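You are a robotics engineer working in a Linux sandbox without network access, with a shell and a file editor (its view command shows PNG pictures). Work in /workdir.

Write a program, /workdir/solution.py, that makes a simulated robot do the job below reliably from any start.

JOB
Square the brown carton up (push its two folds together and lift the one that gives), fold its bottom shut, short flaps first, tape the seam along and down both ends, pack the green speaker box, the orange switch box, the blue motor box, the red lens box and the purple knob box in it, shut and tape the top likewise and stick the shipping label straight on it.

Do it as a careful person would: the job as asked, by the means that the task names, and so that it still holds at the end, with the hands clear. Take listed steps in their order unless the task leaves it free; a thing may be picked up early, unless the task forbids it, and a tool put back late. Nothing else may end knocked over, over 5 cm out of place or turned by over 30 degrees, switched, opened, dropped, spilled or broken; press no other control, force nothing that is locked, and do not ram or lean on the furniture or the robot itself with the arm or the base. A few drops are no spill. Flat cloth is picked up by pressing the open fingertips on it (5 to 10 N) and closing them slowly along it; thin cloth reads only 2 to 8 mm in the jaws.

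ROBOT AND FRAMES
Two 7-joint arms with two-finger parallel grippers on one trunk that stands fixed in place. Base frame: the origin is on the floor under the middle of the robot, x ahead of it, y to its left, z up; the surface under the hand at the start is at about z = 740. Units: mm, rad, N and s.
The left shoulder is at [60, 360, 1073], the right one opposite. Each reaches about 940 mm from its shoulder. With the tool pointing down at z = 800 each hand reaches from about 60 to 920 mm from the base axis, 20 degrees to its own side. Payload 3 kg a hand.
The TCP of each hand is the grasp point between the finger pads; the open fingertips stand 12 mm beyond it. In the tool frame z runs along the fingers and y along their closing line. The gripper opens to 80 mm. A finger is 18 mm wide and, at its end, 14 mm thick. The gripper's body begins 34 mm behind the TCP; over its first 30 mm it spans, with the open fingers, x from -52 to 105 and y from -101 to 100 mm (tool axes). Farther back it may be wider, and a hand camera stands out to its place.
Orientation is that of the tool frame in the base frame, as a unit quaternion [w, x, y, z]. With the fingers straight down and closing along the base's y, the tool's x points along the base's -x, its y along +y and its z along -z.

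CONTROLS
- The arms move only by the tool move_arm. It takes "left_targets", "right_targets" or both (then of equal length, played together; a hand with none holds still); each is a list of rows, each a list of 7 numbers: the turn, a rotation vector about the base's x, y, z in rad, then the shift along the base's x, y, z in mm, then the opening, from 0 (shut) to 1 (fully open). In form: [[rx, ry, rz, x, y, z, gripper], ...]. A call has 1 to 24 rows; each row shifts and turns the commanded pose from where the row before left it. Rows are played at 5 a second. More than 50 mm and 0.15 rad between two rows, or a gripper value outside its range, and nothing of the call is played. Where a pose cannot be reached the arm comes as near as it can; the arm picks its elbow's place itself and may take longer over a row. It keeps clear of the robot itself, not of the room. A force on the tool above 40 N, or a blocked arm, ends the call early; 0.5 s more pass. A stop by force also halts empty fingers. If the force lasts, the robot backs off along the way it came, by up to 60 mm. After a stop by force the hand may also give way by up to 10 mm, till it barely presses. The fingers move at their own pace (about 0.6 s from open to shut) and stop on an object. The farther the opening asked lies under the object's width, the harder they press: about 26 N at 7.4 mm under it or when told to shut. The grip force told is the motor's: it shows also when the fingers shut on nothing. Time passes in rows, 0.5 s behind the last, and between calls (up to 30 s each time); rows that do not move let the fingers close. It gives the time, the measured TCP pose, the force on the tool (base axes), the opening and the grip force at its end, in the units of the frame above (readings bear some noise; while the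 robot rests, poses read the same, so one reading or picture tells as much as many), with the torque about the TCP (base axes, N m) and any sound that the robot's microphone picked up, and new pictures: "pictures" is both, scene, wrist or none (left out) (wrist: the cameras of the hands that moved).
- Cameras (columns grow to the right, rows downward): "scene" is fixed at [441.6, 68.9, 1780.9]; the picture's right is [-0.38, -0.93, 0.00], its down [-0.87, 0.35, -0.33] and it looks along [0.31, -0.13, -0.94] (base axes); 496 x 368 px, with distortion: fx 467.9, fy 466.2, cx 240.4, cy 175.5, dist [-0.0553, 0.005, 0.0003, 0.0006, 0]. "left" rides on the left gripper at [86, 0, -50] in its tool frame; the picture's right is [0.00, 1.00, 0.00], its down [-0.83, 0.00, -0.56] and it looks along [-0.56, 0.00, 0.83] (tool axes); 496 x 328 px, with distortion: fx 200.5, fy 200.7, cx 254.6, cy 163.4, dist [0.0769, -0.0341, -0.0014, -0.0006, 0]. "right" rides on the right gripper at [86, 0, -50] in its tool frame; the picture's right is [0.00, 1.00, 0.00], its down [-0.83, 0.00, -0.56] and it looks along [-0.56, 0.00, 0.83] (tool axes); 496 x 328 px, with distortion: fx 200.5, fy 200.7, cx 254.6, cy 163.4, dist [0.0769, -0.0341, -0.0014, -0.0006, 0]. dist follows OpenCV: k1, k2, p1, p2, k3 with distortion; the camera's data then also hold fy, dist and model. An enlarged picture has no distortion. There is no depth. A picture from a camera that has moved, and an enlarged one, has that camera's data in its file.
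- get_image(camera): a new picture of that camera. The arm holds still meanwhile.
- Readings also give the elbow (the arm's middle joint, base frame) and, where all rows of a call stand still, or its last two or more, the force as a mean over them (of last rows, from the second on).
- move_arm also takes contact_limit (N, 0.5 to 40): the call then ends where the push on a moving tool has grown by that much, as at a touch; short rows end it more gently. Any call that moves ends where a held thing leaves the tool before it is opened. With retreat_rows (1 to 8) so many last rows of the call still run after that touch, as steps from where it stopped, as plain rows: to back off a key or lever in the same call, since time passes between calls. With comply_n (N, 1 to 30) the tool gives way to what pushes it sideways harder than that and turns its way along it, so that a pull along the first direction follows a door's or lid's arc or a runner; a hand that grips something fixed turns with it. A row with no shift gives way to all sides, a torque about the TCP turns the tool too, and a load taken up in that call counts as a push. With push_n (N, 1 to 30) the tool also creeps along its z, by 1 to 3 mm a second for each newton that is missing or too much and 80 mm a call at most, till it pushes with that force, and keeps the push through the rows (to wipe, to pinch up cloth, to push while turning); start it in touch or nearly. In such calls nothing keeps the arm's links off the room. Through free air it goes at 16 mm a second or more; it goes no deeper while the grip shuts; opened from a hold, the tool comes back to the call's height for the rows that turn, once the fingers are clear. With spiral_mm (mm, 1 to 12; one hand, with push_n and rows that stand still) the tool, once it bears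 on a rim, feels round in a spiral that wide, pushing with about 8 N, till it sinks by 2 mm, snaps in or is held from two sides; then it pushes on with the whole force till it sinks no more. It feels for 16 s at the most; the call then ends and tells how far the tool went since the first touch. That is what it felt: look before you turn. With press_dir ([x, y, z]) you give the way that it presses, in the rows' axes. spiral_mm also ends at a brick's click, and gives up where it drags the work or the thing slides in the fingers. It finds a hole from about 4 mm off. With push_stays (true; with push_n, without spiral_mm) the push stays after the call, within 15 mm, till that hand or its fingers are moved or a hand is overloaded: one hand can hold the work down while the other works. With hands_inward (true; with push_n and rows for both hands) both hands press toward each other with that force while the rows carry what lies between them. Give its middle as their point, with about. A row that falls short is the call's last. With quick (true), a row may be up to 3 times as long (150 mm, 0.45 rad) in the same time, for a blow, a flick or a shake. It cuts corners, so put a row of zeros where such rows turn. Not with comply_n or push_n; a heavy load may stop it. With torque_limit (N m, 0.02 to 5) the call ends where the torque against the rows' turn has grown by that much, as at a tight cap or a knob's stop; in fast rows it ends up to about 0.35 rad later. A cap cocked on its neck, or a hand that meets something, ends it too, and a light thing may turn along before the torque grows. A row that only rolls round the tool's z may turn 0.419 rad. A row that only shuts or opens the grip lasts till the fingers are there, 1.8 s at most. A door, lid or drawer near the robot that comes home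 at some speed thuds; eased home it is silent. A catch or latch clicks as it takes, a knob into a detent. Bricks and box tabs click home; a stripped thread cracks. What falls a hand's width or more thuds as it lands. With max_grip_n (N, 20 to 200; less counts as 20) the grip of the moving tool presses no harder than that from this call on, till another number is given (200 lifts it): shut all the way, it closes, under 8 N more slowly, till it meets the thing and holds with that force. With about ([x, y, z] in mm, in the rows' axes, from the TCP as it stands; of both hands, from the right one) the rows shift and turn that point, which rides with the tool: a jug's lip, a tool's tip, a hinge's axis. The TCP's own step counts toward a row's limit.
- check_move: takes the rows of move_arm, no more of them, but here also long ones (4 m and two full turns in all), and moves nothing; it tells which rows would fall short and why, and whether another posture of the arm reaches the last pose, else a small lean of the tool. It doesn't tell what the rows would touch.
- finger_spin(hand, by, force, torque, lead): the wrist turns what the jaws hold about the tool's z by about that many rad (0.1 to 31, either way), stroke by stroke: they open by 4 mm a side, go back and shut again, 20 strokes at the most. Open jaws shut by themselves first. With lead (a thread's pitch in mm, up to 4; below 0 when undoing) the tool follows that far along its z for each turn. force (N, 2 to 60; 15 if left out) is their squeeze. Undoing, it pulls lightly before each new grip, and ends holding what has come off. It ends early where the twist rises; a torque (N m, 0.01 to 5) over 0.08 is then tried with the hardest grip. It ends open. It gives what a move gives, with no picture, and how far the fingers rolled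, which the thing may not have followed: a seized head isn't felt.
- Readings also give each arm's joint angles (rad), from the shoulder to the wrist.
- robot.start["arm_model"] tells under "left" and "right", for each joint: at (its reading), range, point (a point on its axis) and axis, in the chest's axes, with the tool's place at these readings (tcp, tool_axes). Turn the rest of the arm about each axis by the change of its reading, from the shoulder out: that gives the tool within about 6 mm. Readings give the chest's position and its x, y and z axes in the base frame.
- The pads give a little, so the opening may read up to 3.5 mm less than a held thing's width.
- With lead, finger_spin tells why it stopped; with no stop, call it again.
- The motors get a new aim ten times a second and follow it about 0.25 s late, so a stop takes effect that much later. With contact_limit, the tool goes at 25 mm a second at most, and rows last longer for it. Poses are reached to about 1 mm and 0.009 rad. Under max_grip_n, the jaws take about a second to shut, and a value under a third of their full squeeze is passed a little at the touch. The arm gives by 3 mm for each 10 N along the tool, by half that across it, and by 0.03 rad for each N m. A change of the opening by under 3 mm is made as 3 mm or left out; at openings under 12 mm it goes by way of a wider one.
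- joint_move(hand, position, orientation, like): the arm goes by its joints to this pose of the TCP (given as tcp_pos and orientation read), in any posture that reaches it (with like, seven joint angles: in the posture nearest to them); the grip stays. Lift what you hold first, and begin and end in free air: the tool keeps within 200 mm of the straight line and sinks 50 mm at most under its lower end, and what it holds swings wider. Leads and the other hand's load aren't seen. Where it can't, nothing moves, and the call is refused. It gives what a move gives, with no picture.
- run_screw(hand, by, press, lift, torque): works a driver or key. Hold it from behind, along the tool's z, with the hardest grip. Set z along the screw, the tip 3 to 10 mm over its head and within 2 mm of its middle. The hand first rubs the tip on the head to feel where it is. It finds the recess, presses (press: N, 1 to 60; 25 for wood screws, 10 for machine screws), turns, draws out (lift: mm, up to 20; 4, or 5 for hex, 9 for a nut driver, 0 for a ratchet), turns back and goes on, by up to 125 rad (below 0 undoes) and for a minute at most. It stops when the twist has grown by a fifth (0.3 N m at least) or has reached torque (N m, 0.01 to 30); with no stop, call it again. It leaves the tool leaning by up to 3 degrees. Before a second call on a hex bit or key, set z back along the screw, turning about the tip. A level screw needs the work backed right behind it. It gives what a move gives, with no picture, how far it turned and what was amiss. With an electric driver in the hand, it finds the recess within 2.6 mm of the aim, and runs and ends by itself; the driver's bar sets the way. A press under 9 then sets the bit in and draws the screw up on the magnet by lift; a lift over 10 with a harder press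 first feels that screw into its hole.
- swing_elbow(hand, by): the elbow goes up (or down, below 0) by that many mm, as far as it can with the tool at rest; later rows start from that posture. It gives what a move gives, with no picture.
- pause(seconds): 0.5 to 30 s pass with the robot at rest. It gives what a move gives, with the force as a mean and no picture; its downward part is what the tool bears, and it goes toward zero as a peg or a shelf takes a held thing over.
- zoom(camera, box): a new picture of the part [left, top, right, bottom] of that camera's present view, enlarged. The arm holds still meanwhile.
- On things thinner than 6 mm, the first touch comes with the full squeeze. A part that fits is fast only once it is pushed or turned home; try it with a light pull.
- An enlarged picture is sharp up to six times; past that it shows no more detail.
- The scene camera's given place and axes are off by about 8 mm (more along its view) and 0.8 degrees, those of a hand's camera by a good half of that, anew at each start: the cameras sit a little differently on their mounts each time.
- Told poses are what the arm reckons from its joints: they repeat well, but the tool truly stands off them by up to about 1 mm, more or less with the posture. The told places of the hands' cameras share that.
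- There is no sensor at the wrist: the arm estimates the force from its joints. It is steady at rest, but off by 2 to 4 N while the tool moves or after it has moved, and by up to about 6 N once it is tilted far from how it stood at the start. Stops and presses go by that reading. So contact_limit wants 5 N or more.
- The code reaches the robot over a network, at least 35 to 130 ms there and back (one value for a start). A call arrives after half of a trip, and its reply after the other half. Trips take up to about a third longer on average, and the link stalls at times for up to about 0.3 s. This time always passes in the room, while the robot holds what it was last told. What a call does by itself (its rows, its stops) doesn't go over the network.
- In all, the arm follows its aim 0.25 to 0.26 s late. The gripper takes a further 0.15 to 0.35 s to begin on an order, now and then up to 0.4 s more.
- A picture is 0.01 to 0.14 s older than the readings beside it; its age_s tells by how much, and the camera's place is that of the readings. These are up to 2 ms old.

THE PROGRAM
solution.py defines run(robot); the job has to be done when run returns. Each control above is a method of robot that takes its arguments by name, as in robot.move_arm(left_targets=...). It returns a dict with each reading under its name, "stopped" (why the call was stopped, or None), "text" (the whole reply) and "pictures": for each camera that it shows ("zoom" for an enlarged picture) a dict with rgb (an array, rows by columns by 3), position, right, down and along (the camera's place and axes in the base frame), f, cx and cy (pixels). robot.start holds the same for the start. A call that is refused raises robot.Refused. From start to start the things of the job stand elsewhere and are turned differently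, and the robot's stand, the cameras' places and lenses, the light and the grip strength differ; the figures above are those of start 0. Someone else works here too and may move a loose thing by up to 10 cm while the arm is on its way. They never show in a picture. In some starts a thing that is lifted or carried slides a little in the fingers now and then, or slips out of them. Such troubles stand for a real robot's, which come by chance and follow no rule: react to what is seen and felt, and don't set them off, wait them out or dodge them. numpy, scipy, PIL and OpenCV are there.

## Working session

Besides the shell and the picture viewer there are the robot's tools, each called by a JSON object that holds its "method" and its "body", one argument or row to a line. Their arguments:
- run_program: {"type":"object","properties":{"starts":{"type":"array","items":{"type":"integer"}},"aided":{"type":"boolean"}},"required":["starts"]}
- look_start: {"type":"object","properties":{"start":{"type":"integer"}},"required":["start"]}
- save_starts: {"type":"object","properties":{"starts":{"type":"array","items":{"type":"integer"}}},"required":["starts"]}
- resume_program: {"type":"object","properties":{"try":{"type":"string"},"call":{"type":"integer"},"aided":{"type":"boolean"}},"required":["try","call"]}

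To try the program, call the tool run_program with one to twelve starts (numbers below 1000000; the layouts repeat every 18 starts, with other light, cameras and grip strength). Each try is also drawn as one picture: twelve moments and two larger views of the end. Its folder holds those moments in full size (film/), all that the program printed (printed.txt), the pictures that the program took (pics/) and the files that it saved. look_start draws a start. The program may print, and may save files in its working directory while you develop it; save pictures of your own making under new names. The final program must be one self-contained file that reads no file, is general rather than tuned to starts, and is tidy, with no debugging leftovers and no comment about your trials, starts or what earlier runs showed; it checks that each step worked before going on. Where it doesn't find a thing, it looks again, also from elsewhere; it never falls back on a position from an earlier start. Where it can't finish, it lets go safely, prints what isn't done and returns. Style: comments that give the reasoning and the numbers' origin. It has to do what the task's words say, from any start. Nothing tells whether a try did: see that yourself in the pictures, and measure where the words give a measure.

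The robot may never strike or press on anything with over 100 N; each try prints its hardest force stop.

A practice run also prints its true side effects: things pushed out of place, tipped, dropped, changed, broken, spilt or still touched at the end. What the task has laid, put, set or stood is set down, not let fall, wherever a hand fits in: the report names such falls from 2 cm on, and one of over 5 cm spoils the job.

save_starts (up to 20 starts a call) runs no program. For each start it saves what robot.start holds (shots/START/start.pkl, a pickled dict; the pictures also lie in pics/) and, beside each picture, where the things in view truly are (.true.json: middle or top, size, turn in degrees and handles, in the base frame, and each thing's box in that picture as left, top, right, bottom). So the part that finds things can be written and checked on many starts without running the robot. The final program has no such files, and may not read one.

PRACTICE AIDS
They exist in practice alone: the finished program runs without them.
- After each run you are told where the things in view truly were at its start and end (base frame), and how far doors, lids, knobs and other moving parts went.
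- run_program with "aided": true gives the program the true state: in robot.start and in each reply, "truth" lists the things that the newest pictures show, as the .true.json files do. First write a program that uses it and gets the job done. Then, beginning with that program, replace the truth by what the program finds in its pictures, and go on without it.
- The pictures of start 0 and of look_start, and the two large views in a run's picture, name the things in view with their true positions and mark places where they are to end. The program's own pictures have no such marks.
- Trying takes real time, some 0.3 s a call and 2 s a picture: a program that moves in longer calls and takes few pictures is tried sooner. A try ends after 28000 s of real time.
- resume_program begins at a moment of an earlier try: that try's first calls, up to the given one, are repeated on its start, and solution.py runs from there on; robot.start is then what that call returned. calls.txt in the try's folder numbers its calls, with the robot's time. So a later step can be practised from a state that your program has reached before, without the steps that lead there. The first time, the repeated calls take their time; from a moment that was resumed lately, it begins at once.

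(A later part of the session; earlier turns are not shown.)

```bash
cd /workdir && cat src/a_core.py src/c_carton.py
```

```text
"""Make up the carton, tape its bottom, pack the five boxes, tape its top and label it.

Things are found by the hands' cameras: the outline of a thing's known shape is laid on the edge of
its colour in the pictures. Every step ends with a new look, and is done again from what that look
shows if it did not work. Job.steps lists the steps.

Lengths are in mm and angles in degrees, but joint angles in rad. The sizes of hand and arm are those
of the robot's description, the sizes of the things are their own measures, and the fingers' ways are
worked out from both. The arm gives by about 1 mm for 2 N, so a press is an aim that many mm into the card.
A list of joint angles is a posture from which the moves that follow stay inside the joints' ranges.
"""
import itertools

import cv2
import numpy as np
from scipy.ndimage import map_coordinates
from scipy.optimize import least_squares
from scipy.spatial.transform import Rotation

EX, EY, EZ = np.eye(3)
HANDS = ("left", "right")
SIDE = {"left": 1, "right": -1}
SHOULDER = {hand: np.array([60.0, 360.0 * SIDE[hand], 1073.0]) for hand in HANDS}
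TABLE = 740.0   # the height of the surface under the hands
HOME_JOINTS = 0.1, 0.2, 0.05, 1.85, 0, 1.1, 0.25   # elbow up, fingers down, the wrist in the middle of its range


class Trouble(Exception):
    """Something did not go as planned."""


# ---------------------------------------------------------------- geometry

def vec(*values):
    return np.array(values, float)


def level(point, z=0):
    """The point moved plumb to a height."""
    return vec(point[0], point[1], z)


def unit(v):
    return np.asarray(v, float) / np.linalg.norm(v)


def sind(deg):
    return np.sin(np.radians(deg))


def cosd(deg):
    return np.cos(np.radians(deg))


def heading(deg):
    """Level unit vector, so many degrees to the left of straight ahead."""
    return vec(cosd(deg), sind(deg), 0)


def bearing_of(v):
    return np.degrees(np.arctan2(v[1], v[0]))


def wrap(deg, period=360):
    """The same angle, as near to zero as it can be."""
    return (deg + period / 2) % period - period / 2


def turn(axis, deg):
    return Rotation.from_rotvec(unit(axis) * np.radians(deg)).as_matrix()


def tool(along, camera_side):
    """Tool axes with the fingers along one direction and the camera toward another."""
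    z = unit(along)
    x = unit(camera_side - z * np.dot(camera_side, z))
    return np.column_stack([x, np.cross(z, x), z])


def upright(camera_side, pitch=0):
    """Fingers down, then swung toward the camera's side by pitch degrees."""
    return tool(-EZ * cosd(pitch) + camera_side * sind(pitch),
                camera_side * cosd(pitch) + EZ * sind(pitch))


def placed(point, axes, part, grip=None):
    """The waypoint that puts a part of the tool (given in tool axes) on a point."""
    return point - axes @ part, axes, grip


def wrist_from_shoulder(hand, point, axes):
    """The wrist lies 207 mm up the tool; the stretched arm takes it about 780 mm from the shoulder."""
    return point - axes[:, 2] * 207 - SHOULDER[hand]


def within_span(hand, point, axes):
    """The point, drawn level toward the shoulder as far as it takes to leave the arm 30 mm to spare."""
    arm = wrist_from_shoulder(hand, point, axes)
    return point - unit(level(arm)) * max(0, np.linalg.norm(arm[:2]) - np.sqrt(750 ** 2 - arm[2] ** 2))


def both(pose, *stops):
    """Waypoints for both hands from one rule, pose(hand, *stop)."""
    return {hand: [pose(hand, *stop) for stop in stops] for hand in HANDS}


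# ---------------------------------------------------------------- the arms

class Arms:
    """Moves both hands through waypoints (position, axes, opening) and keeps the readings."""

    def __init__(self, robot):
        self.robot = robot
        self.reading = robot.start
        self.sounds = ""
        self.aim = {}
        self.grip = {}
        for hand in HANDS:
            self.grip[hand] = min(1.0, self.width(hand) / 80)
            self.aim[hand] = (self.position(hand), self.axes(hand))

    def call(self, control, **arguments):
        try:
            reply = getattr(self.robot, control)(**arguments)
        except self.robot.Refused as refusal:
            raise Trouble("the robot refused: %s" % refusal)
        return self.note(reply)

    def note(self, reply):
        if "left_tcp_pos" in reply:
            self.reading = reply
        self.sounds += "".join(line for line in reply["text"].split("\n") if line.startswith("heard"))
        return reply

    def position(self, hand):
        return vec(*self.reading[hand + "_tcp_pos"])

    def axes(self, hand):
        w, x, y, z = self.reading[hand + "_orientation"]
        return Rotation.from_quat([x, y, z, w]).as_matrix()

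    def force(self, hand):
        return vec(*(self.reading.get(hand + "_mean force") or self.reading[hand + "_contact_force"]))

    def width(self, hand):
        return self.reading[hand + "_grip_width"]

    def holds(self, hand, least):
        """Whether the jaws are shut on something at least that thick."""
        return self.grip[hand] == 0 and self.width(hand) > least

    def move(self, left=None, right=None, step=45, swing=0.14, may_stop=False, **options):
        """Play waypoints, both hands in step. None in a waypoint keeps what was.
        step (mm) and swing (rad) are the most for one row of 0.2 s; the robot allows 50 and 0.15, and 24 rows a call.
        Returns False if a touch or the arm's reach ended the move, where that is allowed."""
        ways = {hand: way for hand, way in zip(HANDS, (left, right)) if way}
        rows = {hand: [] for hand in ways}
        for k in range(max(map(len, ways.values()))):
            legs = {}
            for hand, way in ways.items():
                point, axes, grip = (tuple(way[k]) + (None,))[:3] if k < len(way) else (None,) * 3
                old_point, old_axes = self.aim[hand]
                point = old_point if point is None else point
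                axes = old_axes if axes is None else axes
                if grip is not None:
                    self.grip[hand] = grip
                legs[hand] = np.r_[Rotation.from_matrix(axes @ old_axes.T).as_rotvec(), point - old_point]
                self.aim[hand] = (point, axes)
            count = max(1, *(int(np.ceil(max(np.linalg.norm(leg[:3]) / swing, np.linalg.norm(leg[3:]) / step)))
                             for leg in legs.values()))
            for hand, leg in legs.items():
                rows[hand] += [(leg / count).tolist() + [float(self.grip[hand])]] * count
        for first in range(0, len(rows[hand]), 24):
            targets = {hand + "_targets": rows[hand][first:first + 24] for hand in rows}
            if not self.went_through(self.call("move_arm", pictures="none", **targets, **options), ways, may_stop):
                return False
        return True

    def went_through(self, reply, hands, may_stop=False):
        """Whether a move ran to its end. If not, the next one begins where the hands truly are."""
        if not reply["stopped"] and "out of reach" not in reply["text"]:
            return True
        for hand in hands:
            self.aim[hand] = (self.position(hand), self.axes(hand))
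        if not may_stop:
            raise Trouble("a move was cut short (%s)" % (reply["stopped"] or "out of reach"))
        return False

    def one(self, hand, *way, **options):
        return self.move(**{hand: way}, **options)

    def shift(self, hand, by, grip=None, **options):
        return self.one(hand, (self.aim[hand][0] + by, None, grip), **options)

    def set_grip(self, hand, grip):
        """Two more rows at rest give the fingers their 0.6 s."""
        self.one(hand, (None, None, grip), (None, None), (None, None))

    def rest(self, seconds=0.5):
        self.call("pause", seconds=seconds)

    def posture(self, hand, point, axes, joints, may_stop=False):
        """Go by the joints into a known posture: the elbow drifts in straight moves.
        A great change that is refused, as the hand would dip on the way, is made in thirds."""
        x, y, z, w = Rotation.from_matrix(axes).as_quat().tolist()
        first = vec(*self.reading[hand + "_joint angles"])
        for parts in ((1,), (0.33, 0.67, 1)):
            try:
                for part in parts:
                    reply = self.robot.joint_move(hand=hand, position=point.tolist(), orientation=[w, x, y, z],
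                                                  like=(first + (joints - first) * part).tolist())
                    self.aim[hand] = (point, axes)
                    if not self.went_through(self.note(reply), [hand], may_stop):
                        return False
                return True
            except self.robot.Refused:
                continue
        if not may_stop:
            raise Trouble("the %s arm finds no way" % hand)
        return False

    def rise(self, hand, height, grip=None):
        """Go up to a height, if the hand is not above it already."""
        point, axes = self.aim[hand]
        if point[2] < height - 1:
            self.one(hand, (within_span(hand, level(point, height), axes), axes), may_stop=True)
        if grip not in (None, self.grip[hand]):
            self.one(hand, (None, None, grip))

    def home(self, *hands):
        """Raise the hands, unwind their wrists and bring them to the robot's sides, elbows up."""
        for hand in hands:
            self.rise(hand, 1000)
            point, axes = self.aim[hand]
            place = vec(670, 300 * SIDE[hand], 1060)
            roll = np.degrees(self.reading[hand + "_joint angles"][6] - HOME_JOINTS[6]) * SIDE[hand]
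            self.one(hand, *[(point + (place - point) * part, axes @ turn(EZ, roll * part)) for part in (0.33, 0.67, 1)],
                     (place, upright(-EX)), may_stop=True)
            self.posture(hand, place, upright(-EX), HOME_JOINTS, may_stop=True)

    def draw_back(self):
        """Set down what is held, take the hands out along their fingers and bring them home.
        Boxes and the gun are over 15 mm thick and card over 1.5 mm; the label stays in the jaws."""
        for hand in HANDS:
            if self.holds(hand, 15):
                self.one(hand, (level(self.aim[hand][0], TABLE + 30), None), step=10, contact_limit=10, may_stop=True)
            if self.holds(hand, 1.5):
                self.set_grip(hand, min(1.0, (self.width(hand) + 16) / 80))
            if self.aim[hand][0][2] < 1000:
                self.shift(hand, self.aim[hand][1][:, 2] * -50 + EZ * 10, step=12, may_stop=True)
        for hand in HANDS:
            self.rise(hand, 1000)
        # The hand that is further over on its own side makes way for the other.
        self.home(*sorted(HANDS, key=lambda hand: -SIDE[hand] * self.aim[hand][0][1]))


# ---------------------------------------------------------------- the carton: its shape, and finding it

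# The carton's measures. Its hinges lie on the inner faces; heights count from the walls' middle.
HALF_LONG, HALF_WIDE, BOARD = 110.0, 75.0, 3.5
OUTER_LENGTH, OUTER_WIDTH = vec(-1, 1) * (HALF_LONG + BOARD), vec(-1, 1) * (HALF_WIDE + BOARD)
SHORT_HINGE, LONG_HINGE, FLAP = 46.0, 50.5, 76.0
SHUT_END, OPEN_END = LONG_HINGE + BOARD, LONG_HINGE + FLAP   # how far an end reaches, flaps shut and flaps straight
# The seam points 115 degrees to the left during the work: with the seam square to the robot,
# the right wrist would pass through its straight posture as it tapes.
SEAM = 115.0
STANDING, SHUT = (0, 0, 0, 0), (90, 90, 90, 90)   # flap angles: left, right, far, near


class Carton:
    """The standing carton's own frame: along the seam to the left, across it to the far side, and up."""

    def __init__(self, centre, seam, foot, flaps=SHUT):
        self.centre, self.seam, self.foot, self.flaps = level(centre), seam, foot, flaps
        self.along, self.far = heading(seam), heading(seam - 90)

    def at(self, along, far, up):
        """foot is how far the lower end stands out from the walls' middle."""
        return self.centre + self.along * along + self.far * far + EZ * (TABLE + self.foot + up)

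    def short_flap(self, hand):
        """Hinge and outward direction of the upper short flap on that hand's side."""
        return self.at(HALF_LONG * SIDE[hand], 0, SHORT_HINGE), self.along * SIDE[hand]

    def long_flap(self, hand):
        """The same for the long flap that the hand works: the far one is the left hand's."""
        return self.at(0, HALF_WIDE * SIDE[hand], LONG_HINGE), self.far * SIDE[hand]

    def parts(self):
        """The corners of the body and of each upper flap."""
        body = vec(*[self.at(*corner) for corner in block(OUTER_LENGTH, OUTER_WIDTH, (-self.foot, LONG_HINGE))])
        hinges = [self.short_flap(hand) + (HALF_WIDE,) for hand in HANDS]
        hinges += [self.long_flap(hand) + (HALF_LONG,) for hand in HANDS]
        return [body] + [vec(*[on_flap(hinge, out, angle, radius, off) + np.cross(EZ, out) * side
                               for radius, off, side in block((0, FLAP), (0, BOARD), (3 - half, half - 3))])
                         for (hinge, out, half), angle in zip(hinges, self.flaps)]


def on_flap(hinge, out, angle, radius, off):
    """A point that far from the hinge and off the inner face of a flap. Angle 0 stands, 90 is shut."""
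    return hinge + (EZ * cosd(angle) - out * sind(angle)) * radius + (out * cosd(angle) + EZ * sind(angle)) * off


def find_card(views, shape, guess):
    """Fit a shape of the carton (x, y, turn, ...) to the brown in the views, also if it was moved."""
    def on_table(point):
        return 450 < point[0] < 1000 and abs(point[1]) < 450

    guesses, masks, middle = [guess], [], np.vstack(shape(guess)).mean(axis=0)
    for view in views:
        large = [blob for blob in blobs(coloured(view, "brown"), 1500) if on_table(middle_of(view, blob, middle[2]))]
        masks.append(filled(view, large))
        if large:
            shift = middle_of(view, max(large, key=cv2.contourArea), middle[2]) - middle
            guesses += [np.r_[guess[:3] + vec(*shift[:2], twist), guess[3:]] for twist in (0, 25, -25)]
    found, share = best_fit(views, masks, shape, guesses, 0.7)
    return (found, share) if share and on_table(found) else (guess, 0.0)


def flat_shape(numbers):
    """The flat carton about the middle of the long wall that lies on the table; its x points to the right.
    Its folds lie a long and a short wall apart, at x = -110 and 260, and its upper layer gapes by 2 degrees."""
    return posed([block((-107, 107), (-OPEN_END, OPEN_END), (TABLE, TABLE + 4)),
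                  block((-107, 257), (5 - OPEN_END, OPEN_END - 5), (TABLE + 4, TABLE + 7)),
                  block((43, 257), (-OPEN_END, OPEN_END), (TABLE + 9, TABLE + 12.5))], *numbers)


def lying_shape(far_end):
    """The carton on a long wall, an open end toward the robot; the last number is its lean to the left."""
    def shape(numbers):
        tube = block((-OPEN_END + 2, far_end), OUTER_LENGTH, OUTER_WIDTH)
        tube = tube @ vec(EX, EY, EY * sind(numbers[3]) + EZ * cosd(numbers[3]))
        return posed([tube + EZ * (TABLE - tube[:, 2].min())], *numbers[:3])
    return shape


def standing_shape(foot):
    """The standing carton: x, y, the seam's bearing and the angles of the four upper flaps."""
    return lambda numbers: Carton(numbers, numbers[2], foot, np.clip(numbers[3:], -110, 95)).parts()


# ---------------------------------------------------------------- the carton: handling it

FLAT_PLACE = vec(665, 55, -90)   # x, y and turn at which both arms have room to square the carton up


def slide_flat(arms, flat):
    """Press on the flat carton's walls with both hands and slide it to its place.
    Each hand bears on it 40 mm from a fold with 10 to 20 N; the pads grip card better than the table does."""
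    def pose(hand, part, up):
        x, y, yaw = flat + (FLAT_PLACE - flat) * part
        point = vec(x, y, TABLE + 2 * BOARD + up) + heading(yaw) * (75 - 145 * SIDE[hand])
        return placed(point, upright(heading(yaw - 90), -14), vec(5, 0, 12), 0)

    arms.move(**both(pose, (0, 140), (0, 15)))
    arms.move(**both(pose, (0, -3)), step=6); say(arms, 'pressed')
    arms.move(**both(pose, *[(part, -3) for part in np.linspace(0, 1, 18)]), step=15); say(arms, 'slid')
    arms.move(**both(pose, (1, 15), (1, 140)))


def square_up(arms, flat):
    """Push the two folds together, lift the right one and bend the walls on past square.
    The right fold swings about the far edge of the wall on the table, with the short wall as its radius.
    The fingers touch the folds only: pressed anywhere else, the walls stay shut. Angles are the short wall's."""
    right = heading(flat[2])
    ahead = np.cross(EZ, right)
    down = upright(-ahead)

    def at(u, up):
        return level(flat, TABLE + up) + right * u

    def stopper(inward, up=1.8, swing=0, lean=2):
        # The corner of the shut left fingertips, on the left fold.
        axes = turn(ahead, -lean) @ turn(EZ, -swing) @ down
        return placed(at(inward - HALF_LONG, up) + ahead * 9, axes, vec(-9, -14, 12), 0)

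    def lifter(angle, shift=0, less=0, squeeze=0):
        # The edge of the shut right fingertips, on the arc of the fold that rises.
        fold = (2 * HALF_WIDE - less) * vec(cosd(angle), sind(angle))
        fold -= unit(fold + (2 * HALF_LONG, 0)) * squeeze
        return placed(at(HALF_LONG + shift + fold[0], 4.5 + fold[1]), turn(ahead, 10) @ down, vec(0, 14, 12), 0)

    def press(*stops):
        # Each hand is aimed squeeze mm into the card: 2 N for each.
        arms.move(left=[stopper(squeeze, swing=swing, lean=2 * (swing == 0)) for _, squeeze, swing in stops],
                  right=[lifter(angle, squeeze=squeeze) for angle, squeeze, _ in stops])

    arms.move(left=[stopper(-20, 100), stopper(-8, 7), stopper(-2)],
              right=[(lifter(2, 30)[0] + EZ * 90, lifter(2)[1], 0), lifter(4, 8), lifter(2, 2)])
    press((2, 7, 0), (2, 7, 0))
    press(*[(angle, 9, 0) for angle in (3, 4, 6, 8, 11, 14, 17, 20, 24)]); say(arms, 'sq24', peeked(arms))
    press((24, 3.5, 0), (24, 3.5, 0))
    # The left hand's body would meet the rising wall: it turns its narrow side to it, later leans away.
    press(*[(24, 3.5, swing) for swing in np.linspace(7.5, 90, 12)])
    press(*[(angle, 3, 90) for angle in range(28, 49, 4)]); say(arms, 'sq48', peeked(arms))

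    def raised(hand, angle, more=0):
        # The hands near each other as the carton opens, so it slides 140 mm to the right, where the right arm has room.
        shift = np.interp(angle, (48, 52, 72), (0, 50, 140))
        if hand == "right":
            return lifter(angle, shift, np.interp(angle, (48, 70), (3, 1)) + more)
        lean = max(0, angle - 49)
        up = max(2.3 + 20 * sind(lean), 106 * sind(lean) - 61 * cosd(lean) + 5)   # the camera clears the table
        inward = shift + 220 - np.sqrt(220 ** 2 - up ** 2) + np.interp(angle, (48, 90), (2.5, -1.5))
        return stopper(inward, up, 90, lean)

    arms.move(**both(raised, *[(angle,) for angle in (49, 50, 51, *range(52, 85, 4))]), step=15); say(arms, 'sq84', peeked(arms))
    arms.move(**both(raised, (88, 2), (92, 2), (95, 2), (95, 4), (95, 4)), step=15); say(arms, 'sq95', peeked(arms))
    # The left hand eases off first: let go at once, the walls would spring back and shoot the carton away.
    point = arms.aim["left"][0]
    arms.one("left", *[(point - right * away + EZ * up, None)
                       for away, up in ((4, -2), (8, -3), (8, -3), (15, 5), (60, 70), (120, 220))])
    # The creases spring back by about 48 degrees, so the walls go on to 135 and stay there while the creases set.
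    arms.one("right", *[raised("right", angle, 3) for angle in np.linspace(98, 135, 12)]); say(arms, 'sq135', peeked(arms))
    arms.rest(20)
    arms.one("right", *[raised("right", angle, 1 if angle > 100 else -1) for angle in np.linspace(132, 75, 18)])
    arms.shift("right", right * 30 + EZ * 150)


def pinch_card(arms):
    """Shut the left jaws on one layer of card."""
    arms.set_grip("left", 0); say(arms, 'pinched', arms.width('left'))
    if not 1.5 < arms.width("left") < 2 * BOARD:
        raise Trouble("the fingers missed the flap")


def stand_up(arms, lying, foot, spot):
    """Pinch the upper flap of the lying carton 13 mm from its tip, swing it upright and set it on the spot.
    The carton's lowest edge stays 20 mm over the table on the way."""
    middle, yaw = level(lying), lying[2]
    pinch = vec(-(OPEN_END - 13), HALF_WIDE * sind(lying[3]), HALF_WIDE + BOARD / 2)

    def pose(angle, lift, grip, back=0):
        frame = turn(EZ, yaw + (SEAM - 90 - yaw) * angle / 90) @ turn(EY, angle)
        height = foot * sind(angle) + (HALF_WIDE + BOARD) * cosd(angle) + lift
        centre = middle + (spot - middle) * angle / 90 + EZ * (TABLE + height)
        return centre + frame @ (pinch - EX * back), tool(frame[:, 0], frame[:, 1]), grip

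    point, axes, _ = pose(0, 0, 0.5, 50)
    arms.one("left", (point + EZ * 130, turn(axes[:, 0], 45) @ axes, 0.5), (point, axes), pose(0, 0, 0.5))
    pinch_card(arms)
    arms.one("left", pose(0, 10, 0), *[pose(angle, 20, 0) for angle in range(6, 91, 6)])
    arms.one("left", pose(90, 0, 0), step=5); say(arms, 'stood', arms.width('left'))
    arms.set_grip("left", 0.3)
    arms.one("left", pose(90, 90, 0.3))


def carry_by_flap(arms, carton, spot):
    """Take the open carton by its upright far flap and set it on the spot."""
    def pose(part, lift, grip):
        moved = Carton(carton.centre + (spot - carton.centre) * part, carton.seam + (SEAM - carton.seam) * part, carton.foot)
        return moved.at(0, HALF_WIDE + BOARD / 2, OPEN_END - 13 + lift), upright(moved.along), grip

    arms.one("left", pose(0, 100, 0.6), pose(0, 0, 0.6))
    pinch_card(arms)
    arms.one("left", pose(0, 10, 0), pose(1, 10, 0), pose(1, 0, 0), step=10, swing=0.06)
    arms.set_grip("left", 0.3)
    arms.one("left", pose(1, 90, 0.3))


def turn_carton(arms, carton, first, last, spot):
    """Take the shut carton between the open fingertips of both hands, turn it and bring it to the spot.
    first and last are the bearings of the line between the hands.
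    The fingertips press 20 mm under the top, where the shut flaps stiffen the walls."""
    half = HALF_LONG if abs(wrap(first - carton.seam, 180)) < 45 else HALF_WIDE

    def pose(hand, part, gap, height):
        out = heading(first + (last - first) * part) * SIDE[hand]
        point = carton.at(0, 0, SHUT_END + height) + (spot - carton.centre) * part + out * (half + BOARD + gap)
        return placed(point, upright(out, -6), vec(-9, 0, 8), 0.9)

    arms.move(**both(pose, (0, 30, 60), (0, 30, -20)))
    arms.move(**both(pose, (0, -2, -20)), step=8)
    arms.move(**both(pose, *[(part, -2, -20) for part in np.linspace(0, 1, int(abs(last - first) / 6) + 3)]), step=15)
    arms.move(**both(pose, (1, 10, -20)), step=6)
    arms.move(**both(pose, (1, 30, 60)))
    return Carton(spot, carton.seam + last - first, carton.foot)


def tip_over(arms, carton):
    """Lay the carton, which stands on its top flaps with the seam across, on its far side.
    Both hands clamp its end walls and roll it, lifted by 14 mm so that the flaps' tips do not scrape."""
    def pose(hand, angle, gap, back=0):
        out, ahead = carton.along * SIDE[hand], turn(carton.along, angle) @ carton.far
        height = OPEN_END * cosd(angle) + (HALF_WIDE + BOARD) * sind(angle) + 14 * min(1, 5 * sind(2 * angle))
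        middle = carton.centre + carton.far * angle / 3 + EZ * (TABLE + height)
        point = middle + out * (HALF_LONG + BOARD + gap) - ahead * (HALF_WIDE - 18 + back)
        return placed(point, tool(ahead * cosd(6) - out * sind(6), out), vec(-9, 0, 8), 0.75)

    def above(hand, pitch, far, up):
        axes = tool(turn(carton.along, pitch) @ carton.far, carton.along * SIDE[hand])
        return carton.at(175 * SIDE[hand], far, up), axes, 0.75

    arms.move(**both(above, (90, -50, 135), (45, -70, 95), (0, -80, 35)))
    arms.move(**both(pose, (0, 30)))
    arms.move(**both(pose, (0, -3)), step=8)
    arms.move(**both(pose, *[(angle, -3) for angle in (3, 6, *range(12, 85, 6), 87, 90)])); say(arms, 'tipped')
    arms.move(**both(pose, (90, 10)), step=6)
    arms.move(**both(pose, (90, 30, 100)))


def spread_flaps(arms, carton):
    """Bend the top flaps out, opposite ones together so that the light carton stays.
    A crease keeps about 0.6 of its fold, so they come to rest 55 to 65 degrees out, clear of the packing hand."""
    def pose(hand, pair, angle, up=0, inside=False):
        hinge, out = carton.long_flap(hand) if pair else carton.short_flap(hand)
        pitch = np.interp(angle, (-90, 0), (10, -10) if hand == "left" else (-15, -20)) * pair
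        # The fingers go in clear of the flap's tip, which may lean inward; at the long flaps the hands have little room.
        lean = np.clip(carton.flaps[2 * pair + HANDS.index(hand)] - 3, 0, 10 if pair else 25)
        gap = inside * ((6 if pair else 10) + FLAP * sind(lean))
        return placed(on_flap(hinge, out, angle, 56, -6) + EZ * up - out * gap, upright(out, pitch), vec(5, 0, 8), 0)

    for pair, most in ((0, -108), (1, -95)):
        arms.move(**both(pose, (pair, 0, 60, True), (pair, 0, 0, True),
                         *[(pair, angle) for angle in np.linspace(0, most, 12)]))
        arms.rest(4)
        arms.move(**both(pose, *[(pair, angle) for angle in np.linspace(most, -35, 8)], (pair, -35, 70)))


def rising(angle):
    """The way (angle, up, away) of a fingertip that raises a flap from its angle to upright."""
    first = min(angle - 6, -12)
    return [(first, 90, 16), (first, 0, 16), *[(angle,) for angle in np.arange(first, -3, 10)]]


def fold_short_flaps(arms, carton, deepest):
    """Fold both short flaps in past shut and let the creases set. The inner finger of each open hand does it,
    as the two hands' bodies are too wide to meet over the carton."""
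    def pose(hand, angle, up=0, away=0):
        hinge, out = carton.short_flap(hand)
        if angle < 0:
            point = on_flap(hinge, out, angle, FLAP, 0) + out * 2 - EZ * 17
        else:
            point = on_flap(hinge, out, angle, max(44, 58 - angle / 2), 2) - EZ * 14 * min(0, cosd(angle))
        return placed(point + EZ * up + out * away, upright(carton.far * SIDE[hand], 10), vec(0, 54, 12), 1.0)

    arms.move(**both(pose, *rising(min(carton.flaps[:2])), *[(angle,) for angle in np.linspace(0, deepest, 12)]))
    arms.rest(12); say(arms, 'shorts', peeked(arms))
    arms.move(**both(pose, (110,), (90,), (70,), (50,), (50, 70)))


def fold_long_flaps(arms, carton, empty):
    """Fold the long flaps over the short ones. The left hand's flap leads, so that their tips do not meet.
    The empty carton would slide from a push on one side: its flaps go in together. The full one stays, but its
    boxes kept the short flaps from going deep: they stand so high that the right hand has to hold them down first."""
    def hold_shorts(up):
        return placed(carton.at(0, -42, SHORT_HINGE + up), upright(-carton.far, -4), vec(0, 0, 12), 1.0)

    def pose(hand, angle, up=0, away=0):
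        hinge, out = carton.long_flap(hand)
        if angle < 0:
            point = on_flap(hinge, out, angle, FLAP, 0) + out * 6 - EZ * 15
        else:
            point = on_flap(hinge, out, angle, max(52, 60 - angle / 3), 6)
        pitch = np.interp(angle, (-70, 0, 64), (8, -5, -35) if hand == "left" else (0, -5, -35))
        aside = 65 if hand == "left" and not empty else 35
        return placed(point + EZ * up + out * away + carton.along * aside, upright(out, pitch), vec(-5, 0, 8), 0)

    far, near = rising(carton.flaps[2]), rising(carton.flaps[3])
    if empty:
        arms.move(**both(pose, *rising(min(carton.flaps[2:]))))
        lead = np.interp(range(0, 73, 9), (0, 36, 72), (0, 36, 80))
    else:
        arms.move(left=[pose("left", *far[0])], right=[hold_shorts(95)])
        arms.one("right", hold_shorts(45), hold_shorts(-2), step=12); say(arms, 'hold', peeked(arms))
        arms.one("left", *[pose("left", *stop) for stop in far[1:]], *[pose("left", angle) for angle in range(0, 65, 8)])
        arms.one("right", hold_shorts(95), *[pose("right", *stop) for stop in near]); say(arms, 'near', peeked(arms))
        lead = np.interp(range(0, 73, 9), (54, 72), (64, 80))
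    arms.move(left=[pose("left", angle) for angle in lead], right=[pose("right", angle) for angle in range(0, 73, 9)])
    arms.move(left=[pose("left", 84)], right=[pose("right", 86)], step=3)
    arms.rest(10); say(arms, 'longs', peeked(arms))
    arms.move(**both(pose, (70,), (50,), (30,), (30, 60, 20)))


def on_seam(carton, up):
    """The left fingertips on both long flaps at the seam's left end, with the hand out of the gun's way."""
    axes = tool(-carton.along * cosd(40) - EZ * sind(40), EZ)
    return placed(carton.at(85, 0, SHUT_END + up), axes, vec(-9, 0, 10), 0.75)


def hold_seam(arms, carton):
    """Untaped, the long flaps spring up to about 48 degrees; the half open jaws press both of them down."""
    arms.home("left")
    arms.one("left", on_seam(carton, 160), on_seam(carton, 60))
    arms.one("left", on_seam(carton, -3), step=8); say(arms, 'held', peeked(arms))


def release_seam(arms, carton):
    arms.one("left", on_seam(carton, 20), step=6)
    arms.one("left", on_seam(carton, 150))
```

```bash
cd /workdir && cat src/e_boxes.py src/f_label.py
```

```text
# ---------------------------------------------------------------- the boxes

BOXES = {"green": "speaker", "orange": "switch", "blue": "motor", "red": "lens", "purple": "knob"}
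BOX_SIZE = 75.0, 50.0, 34.0
BOX_TOP = TABLE + BOX_SIZE[2]
BOX_PITCH = 23   # the hand's lean toward its camera, which lifts the camera over the carton's far wall
# For each box in turn: the grasp point along the seam and its height as it is let go, and the hand's roll.
# Three boxes lie crosswise on the floor and two on top of them. The hand is nearly as wide as the carton is long,
# so it rolls to reach toward an end.
PLACES = ((50, 787, 27), (-56, 791, -27), (0, 776, 0), (52, 819, 18), (-52, 820, -18))


def box_shape(numbers, size=BOX_SIZE):
    length, width, height = size
    return posed([block((-length / 2, length / 2), (-width / 2, width / 2), (TABLE, TABLE + height))], *numbers)


def find_box(view, colour, size=BOX_SIZE):
    """x, y and turn of the box of that colour on the table, and the share of its outline that fits."""
    best = None, 0.0
    for blob in blobs(cv2.dilate(coloured(view, colour).astype(np.uint8), np.ones((5, 5))), 150):
        middle = middle_of(view, blob, TABLE + size[2] * 0.55)
        if 450 < middle[0] < 1050 and -350 < middle[1] < 650:
            # The hull closes over the white print.
            hull = cv2.convexHull(cv2.findNonZero(filled(view, [blob]) & coloured(view, colour)))
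            found, share = best_fit([view], [filled(view, [hull])], lambda numbers: box_shape(numbers, size),
                                    [(*middle[:2], yaw) for yaw in (0, 60, 120)], 0.9)
            if share:
                best = best_of([best, (found, share * in_sight(view, box_shape(found, size)[0]))])
    return best


def find_box_any_way_up(view, colour):
    """The same, with the box's length, width and height after its turn. Lying flat wins a near tie."""
    fits = [(size, *find_box(view, colour, size)) for size in (BOX_SIZE, (75.0, 34.0, 50.0), (50.0, 34.0, 75.0))]
    return best_of([(np.r_[found, size], share - 0.1 * (size != BOX_SIZE)) for size, found, share in fits if share])


def still_there(view, colour, box):
    """Whether the box's colour lies inside the outline that it should have, give or take 6 mm."""
    corners = box_shape(box)[0]
    exact, wider = (silhouette(view, corners + np.sign(corners - corners.mean(axis=0)) * grow) > 0 for grow in (0, 6))
    mask = coloured(view, colour) & view.known
    mask &= filled(view, [blob for blob in blobs(mask) if np.any(filled(view, [blob]) & exact)]) > 0
    return np.sum(mask & exact) > 0.1 * np.sum(exact) and np.sum(mask & ~wider) < 0.03 * np.sum(exact)


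def is_packed(view, colour, carton):
    """Whether the colour shows inside the carton's walls."""
    corners = block((-HALF_LONG, HALF_LONG), (-HALF_WIDE, HALF_WIDE), (0, SHORT_HINGE))
    inside = vec(*[carton.at(*corner) for corner in corners])
    return bool(blobs(silhouette(view, inside) & coloured(view, colour), 120))


def camera_side(place, line):
    """Of the two ways along a line, the one to which the left wrist can turn its camera at that place."""
    middle = bearing_of(level(place) - SHOULDER["left"]) + 55
    return heading(middle + wrap(line - middle, 180))


def box_grasp(box, up=0):
    """The jaws close across the box's width, just under its top, so that the fingers need little room in the carton."""
    return level(box, BOX_TOP - 4 + up), upright(camera_side(box, box[2]), BOX_PITCH)


def likely_grasps(box):
    """A box that is slid or set down turns by a few degrees, which may swap the camera's side."""
    return [box_grasp(box + (0, 0, twist)) for twist in (-4, 4)]


def box_reach(box):
    """How far from the shoulder the wrist has to go for the box."""
    return max(np.linalg.norm(wrist_from_shoulder("left", *grasp)) for grasp in likely_grasps(box))


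def under_flaps(box, carton, spare):
    """Whether the hand that takes the box would meet one of the carton's spread flaps."""
    body = np.vstack([block((-20, 20), np.linspace(-101, 101, 9), (-36, -110)), block((-52, 111), (0,), (-50,))])
    body = np.vstack([point + body @ axes.T for point, axes in likely_grasps(box)]) - carton.centre
    along, far = abs(body @ carton.along) - HALF_LONG, abs(body @ carton.far) - HALF_WIDE
    return np.any((np.minimum(along, far) < spare) & (np.maximum(along, far) < FLAP + spare))


def in_the_way(box, carton):
    """Whether the box lies where the carton is worked on, or could not be taken once that stands open."""
    return box[1] < 225 or box_reach(box) > 770 or under_flaps(box, carton, 12)


def overlap(one, size, other, other_size):
    """Whether two oblongs (x, y, turn) of these sizes share any ground."""
    return cv2.rotatedRectangleIntersection((one[:2].tolist(), size, one[2]),
                                            (other[:2].tolist(), other_size, other[2]))[0] > 0


def crowds(box, other):
    """Whether two boxes lie within 10 mm of each other, or one lies where the open jaws go for the other."""
    body, jaws = (85, 60), (44, 112)
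    return any(overlap(box, one, other, two) for one, two in ((body, body), (jaws, body), (body, jaws)))


def way_to_room(box, others, carton):
    """The shortest slide, often none, after which the box is within reach and the jaws fit round it."""
    def cost(way):
        # In mm of sliding: a bump into another box is a nuisance, a bad end is worse, and the rest is ruled out.
        moved, length = box + way, np.linalg.norm(way)
        bad = [2 * (box_reach(moved) > (755 if length else 775)),
               carton is not None and under_flaps(moved, carton, 12 if length else 0),
               any(overlap(moved, (30, 110 if length else 100), other, BOX_SIZE[:2]) for other in others)]
        # The table reaches as far as the box lay, and to x = 610 and y = 378; the board at its back begins at x = 850.
        off_table = moved[0] < min(box[0], 610) or moved[1] > max(box[1], 378) or moved[0] > max(box[0], 815)
        bumps = sum(any(overlap(box + way * part, BOX_SIZE[:2], other, BOX_SIZE[:2]) for part in (0.33, 0.67, 1))
                    for other in others)
        # Fingertips that are pushed away from the shoulder judder and dig in.
        outward = way @ unit(level(level(box) - SHOULDER["left"])) > 0.15 * length
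        return length + 80 * bumps + 400 * sum(bad) + 2000 * (off_table or outward)

    ways = [heading(angle) * length for angle in range(0, 360, 15) for length in range(20, 261, 15)]
    return min([vec(0, 0, 0)] + ways, key=cost)


def parking_moves(boxes, carton):
    """A short list of (colour, new place) that leaves no box in the way: the best of many random plans,
    each of which packs the boxes toward another corner of the table's near left part."""
    farthest = max(378, *(box[1] for box in boxes.values()))
    places = [place for place in block(range(625, 816, 10), np.arange(farthest, 220, -10), (SEAM - 90,))
              if not in_the_way(place, carton)]
    chance, plans = np.random.default_rng(0), []
    for draw in range(120):
        corner = heading(chance.uniform(0, 180))
        places.sort(key=lambda place: -place @ corner)
        lying, moves = dict(boxes), []
        left_over = {colour for colour in boxes if in_the_way(boxes[colour], carton)}
        for colour in [*chance.permutation(list(boxes)), *chance.permutation(list(boxes))]:
            if colour in left_over or left_over and chance.random() < draw / 200:
                place = next((place for place in places
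                              if not any(crowds(place, lying[other]) for other in lying if other != colour)), None)
                if place is not None:
                    lying[colour] = place
                    moves.append((str(colour), place))
                    left_over.discard(colour)
        if not left_over:
            plans.append(moves)
    if not plans:
        raise Trouble("there is no room to put the boxes aside")
    return min(plans, key=len)


def over_box(arms, box):
    """Go high over a place, with the wrist turned so that it reaches both the boxes and the carton."""
    axes = upright(heading(bearing_of(level(box) - SHOULDER["left"]) + 25), BOX_PITCH)
    arms.posture("left", within_span("left", level(box, BOX_TOP + 180), axes), axes, (0.1, 0.4, 0.1, 1.6, -0.2, 1.4, -2.2))


def drag(arms, axes, first, press, *way):
    """Feel for a box's top with the edge of the fingertips, press mm deeper, and go on by the way's offsets."""
    def pose(up):
        return placed(first + EZ * up, axes, vec(-9, 0, 12), 0.15)

    arms.one("left", (within_span("left", *pose(120)[:2]), axes, 0.15), pose(20), pose(6))
    if not arms.one("left", pose(-7), step=2.5, contact_limit=8, may_stop=True):
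        arms.shift("left", EZ * -press, step=2.5); say(arms, 'dragging')
        arms.one("left", *[(arms.aim["left"][0] + offset, axes) for offset in way], step=5, contact_limit=22, may_stop=True); say(arms, 'dragged')
    arms.rise("left", 950)


def slide_box(arms, box, way):
    """Press on the box's top with some 12 N and slide it. The hand leans out as far as the reach asks.
    The table grips so well that a box tips forward unless it is pressed behind its middle."""
    arm = level(level(box) - unit(way) * 14 - SHOULDER["left"])
    reach = min(np.linalg.norm(arm), 902)
    if reach > 850:
        way = unit(way) * min(np.linalg.norm(way), 100)   # so far out, the wrist bends for no longer a slide
    axes = upright(unit(arm), np.interp(reach, (650, 800, 870, 900), (10, 33, 41, 48)))
    drag(arms, axes, level(SHOULDER["left"] + unit(arm) * reach, BOX_TOP), 6, way)


def lay_box_flat(arms, box, height):
    """Press on the top of a box that stands on a narrow side, 7 mm from its edge, and draw it over that edge."""
    out = camera_side(box, box[2] + 90)
    edge, arm = level(box, TABLE) - out * BOX_SIZE[2] / 2, out * 7 + EZ * height
    arc = [turn(np.cross(out, EZ), angle) @ arm - arm for angle in range(5, 56, 5)]
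    drag(arms, upright(out, BOX_PITCH), edge + arm, 2.5, *arc)


def grasp_box(arms, eyes, colour, box):
    """Come down on the box, with a last look from just above it, and shut the jaws on it."""
    arms.one("left", box_grasp(box, 130) + (0.85,), box_grasp(box, 45))
    if not still_there(eyes.view("left"), colour, box):
        raise Trouble("the %s box has moved" % colour)
    arms.one("left", box_grasp(box, 22))
    arms.one("left", box_grasp(box), step=10, contact_limit=10)
    arms.set_grip("left", 0)
    if abs(arms.width("left") - BOX_SIZE[1]) > 6:
        raise Trouble("the fingers missed the %s box" % colour)


def set_box_down(arms, place):
    arms.one("left", (level(arms.aim["left"][0], max(arms.aim["left"][0][2], BOX_TOP + 55)), None))
    arms.one("left", box_grasp(place, arms.aim["left"][0][2] - BOX_TOP), box_grasp(place, 45))
    arms.one("left", box_grasp(place, 1), step=5, contact_limit=10, may_stop=True)
    arms.set_grip("left", 0.85)
    arms.one("left", box_grasp(place, 170))


def in_carton(carton, place, height=None):
    """The waypoint at or over a place. It lies beyond the seam, which keeps the leaning hand off the near wall."""
    along, lowest, roll = place
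    point = level(carton.at(along, 13 if roll else 17, 0), height or lowest)
    return point, turn(carton.far, roll) @ upright(carton.far, BOX_PITCH)


def put_in(arms, carton, place):
    """Lower the box into the carton until it is at its place or rests on something, and let go."""
    arms.one("left", in_carton(carton, place, 950), in_carton(carton, place, 885))
    arms.one("left", in_carton(carton, place), step=8, contact_limit=12, may_stop=True); say(arms, 'down', arms.position('left'), arms.width('left'))
    if arms.holds("left", 40) and arms.position("left")[2] > place[1] + 22:
        raise Trouble("something in the carton is in the box's way")
    arms.set_grip("left", 0.74)
    arms.rise("left", 960)


def widen_gap(arms, carton):
    """Open the jaws in the carton's middle: that pushes the boxes there toward the ends."""
    axes = upright(carton.far, BOX_PITCH)
    point = level(carton.at(0, 17, 0), 782)
    arms.one("left", (point + EZ * 140, axes, 0), (point, axes))
    for grip in (0.3, 0.6, 0.9):
        arms.set_grip("left", grip)
    say(arms, 'widened', arms.width('left'))
    arms.set_grip("left", 0.6)
    arms.shift("left", EZ * 170)


# ---------------------------------------------------------------- the label

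# The label's measures, and the height at which the feeder offers it.
LABEL_LENGTH, LABEL_WIDTH, LABEL_THICKNESS, LABEL_LEVEL = 114.0, 76.0, 0.2, TABLE + 75
# Its near third overhangs the feeder; the jaws take 17 mm of that.
LABEL_PANEL, LABEL_PINCH = LABEL_LENGTH / 3, 17.0
# It goes lengthwise on the near long flap, as the board shows, and is pressed at these places along it.
LABEL_FAR, LABEL_PRESSES = -36.5, (48, 24, 0, -24, -48)


def label_shape(numbers, z=LABEL_LEVEL):
    return posed([block((-LABEL_LENGTH / 2, LABEL_LENGTH / 2), (-LABEL_WIDTH / 2, LABEL_WIDTH / 2), (z,))], *numbers)


def find_label(view, z=LABEL_LEVEL):
    """The pale oblong of the label's size at that height: x, y and the bearing of its length."""
    paleness, best = cv2.GaussianBlur(view.rgb.min(axis=2), (3, 3), 0.7), (None, 0.0)
    for threshold in range(70, 230, 15):
        for blob in blobs((paleness > threshold) & view.known, 250):
            hull = cv2.convexHull(blob)
            (x, y), sides, yaw = cv2.minAreaRect(view.on_level(hull[:, 0], z)[:, :2].astype(np.float32))
            if abs(max(sides) - LABEL_LENGTH) < 10 and abs(min(sides) - LABEL_WIDTH) < 8 and x < 1100 and -700 < y < 150:
                guess = vec(x, y, wrap(yaw + 90 * (sides[1] > sides[0]), 180))
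                found, share = fit([view], [filled(view, [hull])], lambda numbers: label_shape(numbers, z), guess, (1,))
                # Of the thresholds that fit, the one that gives the truest size.
                share -= (abs(max(sides) - LABEL_LENGTH) + abs(min(sides) - LABEL_WIDTH)) / 100
                best = best_of([best, (found, share)])
    return best


def label_axes(ahead, pitch):
    """Fingers ahead and pitch degrees down, one above the other."""
    return tool(ahead * cosd(pitch) - EZ * sind(pitch), np.cross(ahead, EZ))


def take_label(arms, label):
    """Pinch the label's end, which overhangs the feeder. The hand's body keeps the fingers from lying
    flatter than 36 degrees, so the lower pad first bends that end up until it lies flat on the pad.
    It goes on the end's own arc: pushed along, the label would buckle and wedge between the jaws."""
    ahead = heading(label[2])
    axes = label_axes(ahead, 36)
    bend = level(label, LABEL_LEVEL) - ahead * (LABEL_LENGTH / 2 - LABEL_PANEL)

    def pose(angle, grip, back=0, up=0):
        end = bend + (EZ * sind(angle) - ahead * cosd(angle)) * LABEL_PANEL
        return placed(end - ahead * back + EZ * up, axes, vec(0, 40 * grip, 12 - LABEL_PINCH), grip)

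    arms.home("right")
    arms.posture("right", *pose(0, 0.5, 70, 120)[:2], (-0.65, 1.05, 0.85, 1.6, -2.25, 0.55, 0.1))
    arms.one("right", pose(-5, 0.5, 35))
    arms.one("right", *[pose(angle, 0.5) for angle in (-5, 0, 9, 18, 27, 34)], step=5); say(arms, 'label bent', lab(arms, 'right'))
    arms.one("right", *[pose(34, grip) for grip in (0.4, 0.3, 0.2, 0.1, 0) for _ in range(3)]); say(arms, 'label pinched', arms.width('right'), lab(arms, 'right'))
    arms.one("right", pose(34, 0, 3, 10), pose(34, 0, 10, 40), pose(34, 0, 30, 90), step=8)
    arms.one("right", pose(34, 0, 60, 180)); say(arms, 'label lifted', arms.width('right'), lab(arms, 'right'))


def press_label(arms, carton, alongs, lean=10, grip=0.4):
    """Press the edge of the left fingertips on the label with about 8 N, at one place after another."""
    def pose(along, up):
        return placed(carton.at(along, LABEL_FAR, SHUT_END + up), upright(carton.along, -lean), vec(9, 0, 12), grip)

    if arms.aim["left"][0][2] > pose(0, 60)[0][2]:
        arms.one("left", pose(70, 120), pose(alongs[0], 15))
    for along in alongs:
        arms.one("left", pose(along, 10), pose(along, -6), step=5); say(arms, 'label pressed', lab(arms), arms.width('left'))
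        if along != alongs[-1]:
            arms.one("left", pose(along, 10))


def stick_label(arms, carton):
    """Set the label's free end on the carton and lay the rest down behind it, then press it on and let go."""
    def holder(up):
        # The free end sticks at its first touch, so the fingertips sink on an arc about it, as far off as the label hangs.
        pitch = np.interp(up, (16, 72), (50, 36))
        reach = np.sqrt(np.interp(up, (16, 72), (91, 96)) ** 2 - min(up, 72) ** 2)
        point = carton.at(LABEL_LENGTH / 2 - reach, LABEL_FAR, SHUT_END + 2 + up)
        return placed(point, label_axes(carton.along, pitch), vec(0, 0, 12), 0)

    halfway = vec(700, -280, 1020), label_axes(heading(20), 75)
    arms.one("right", halfway, step=30, swing=0.1)
    arms.posture("right", *halfway, (-0.65, 0.4, 0.85, 1.95, -0.35, 0.75, -1.6))
    arms.one("right", holder(170), holder(85), step=30, swing=0.1); say(arms, 'label over', lab(arms, 'left'))
    arms.one("right", *map(holder, range(72, 15, -8)), step=5); say(arms, 'label down', lab(arms, 'left'))
    # The left hand leans far out of the right one's way. Further along, its camera would meet the carton.
    press_label(arms, carton, (38, 18), 45, 0)
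    arms.set_grip("right", arms.width("right") / 80 + 0.1); say(arms, 'label let go', lab(arms))
    point = arms.aim["right"][0]
    arms.one("right", (point - carton.along * 12 + EZ * 4, None), (point - carton.along * 35 + EZ * 4, None), step=4); say(arms, 'label left', lab(arms))
    arms.shift("right", EZ * 80 - carton.along * 110)
    arms.shift("left", EZ * 20)
    press_label(arms, carton, LABEL_PRESSES)
```

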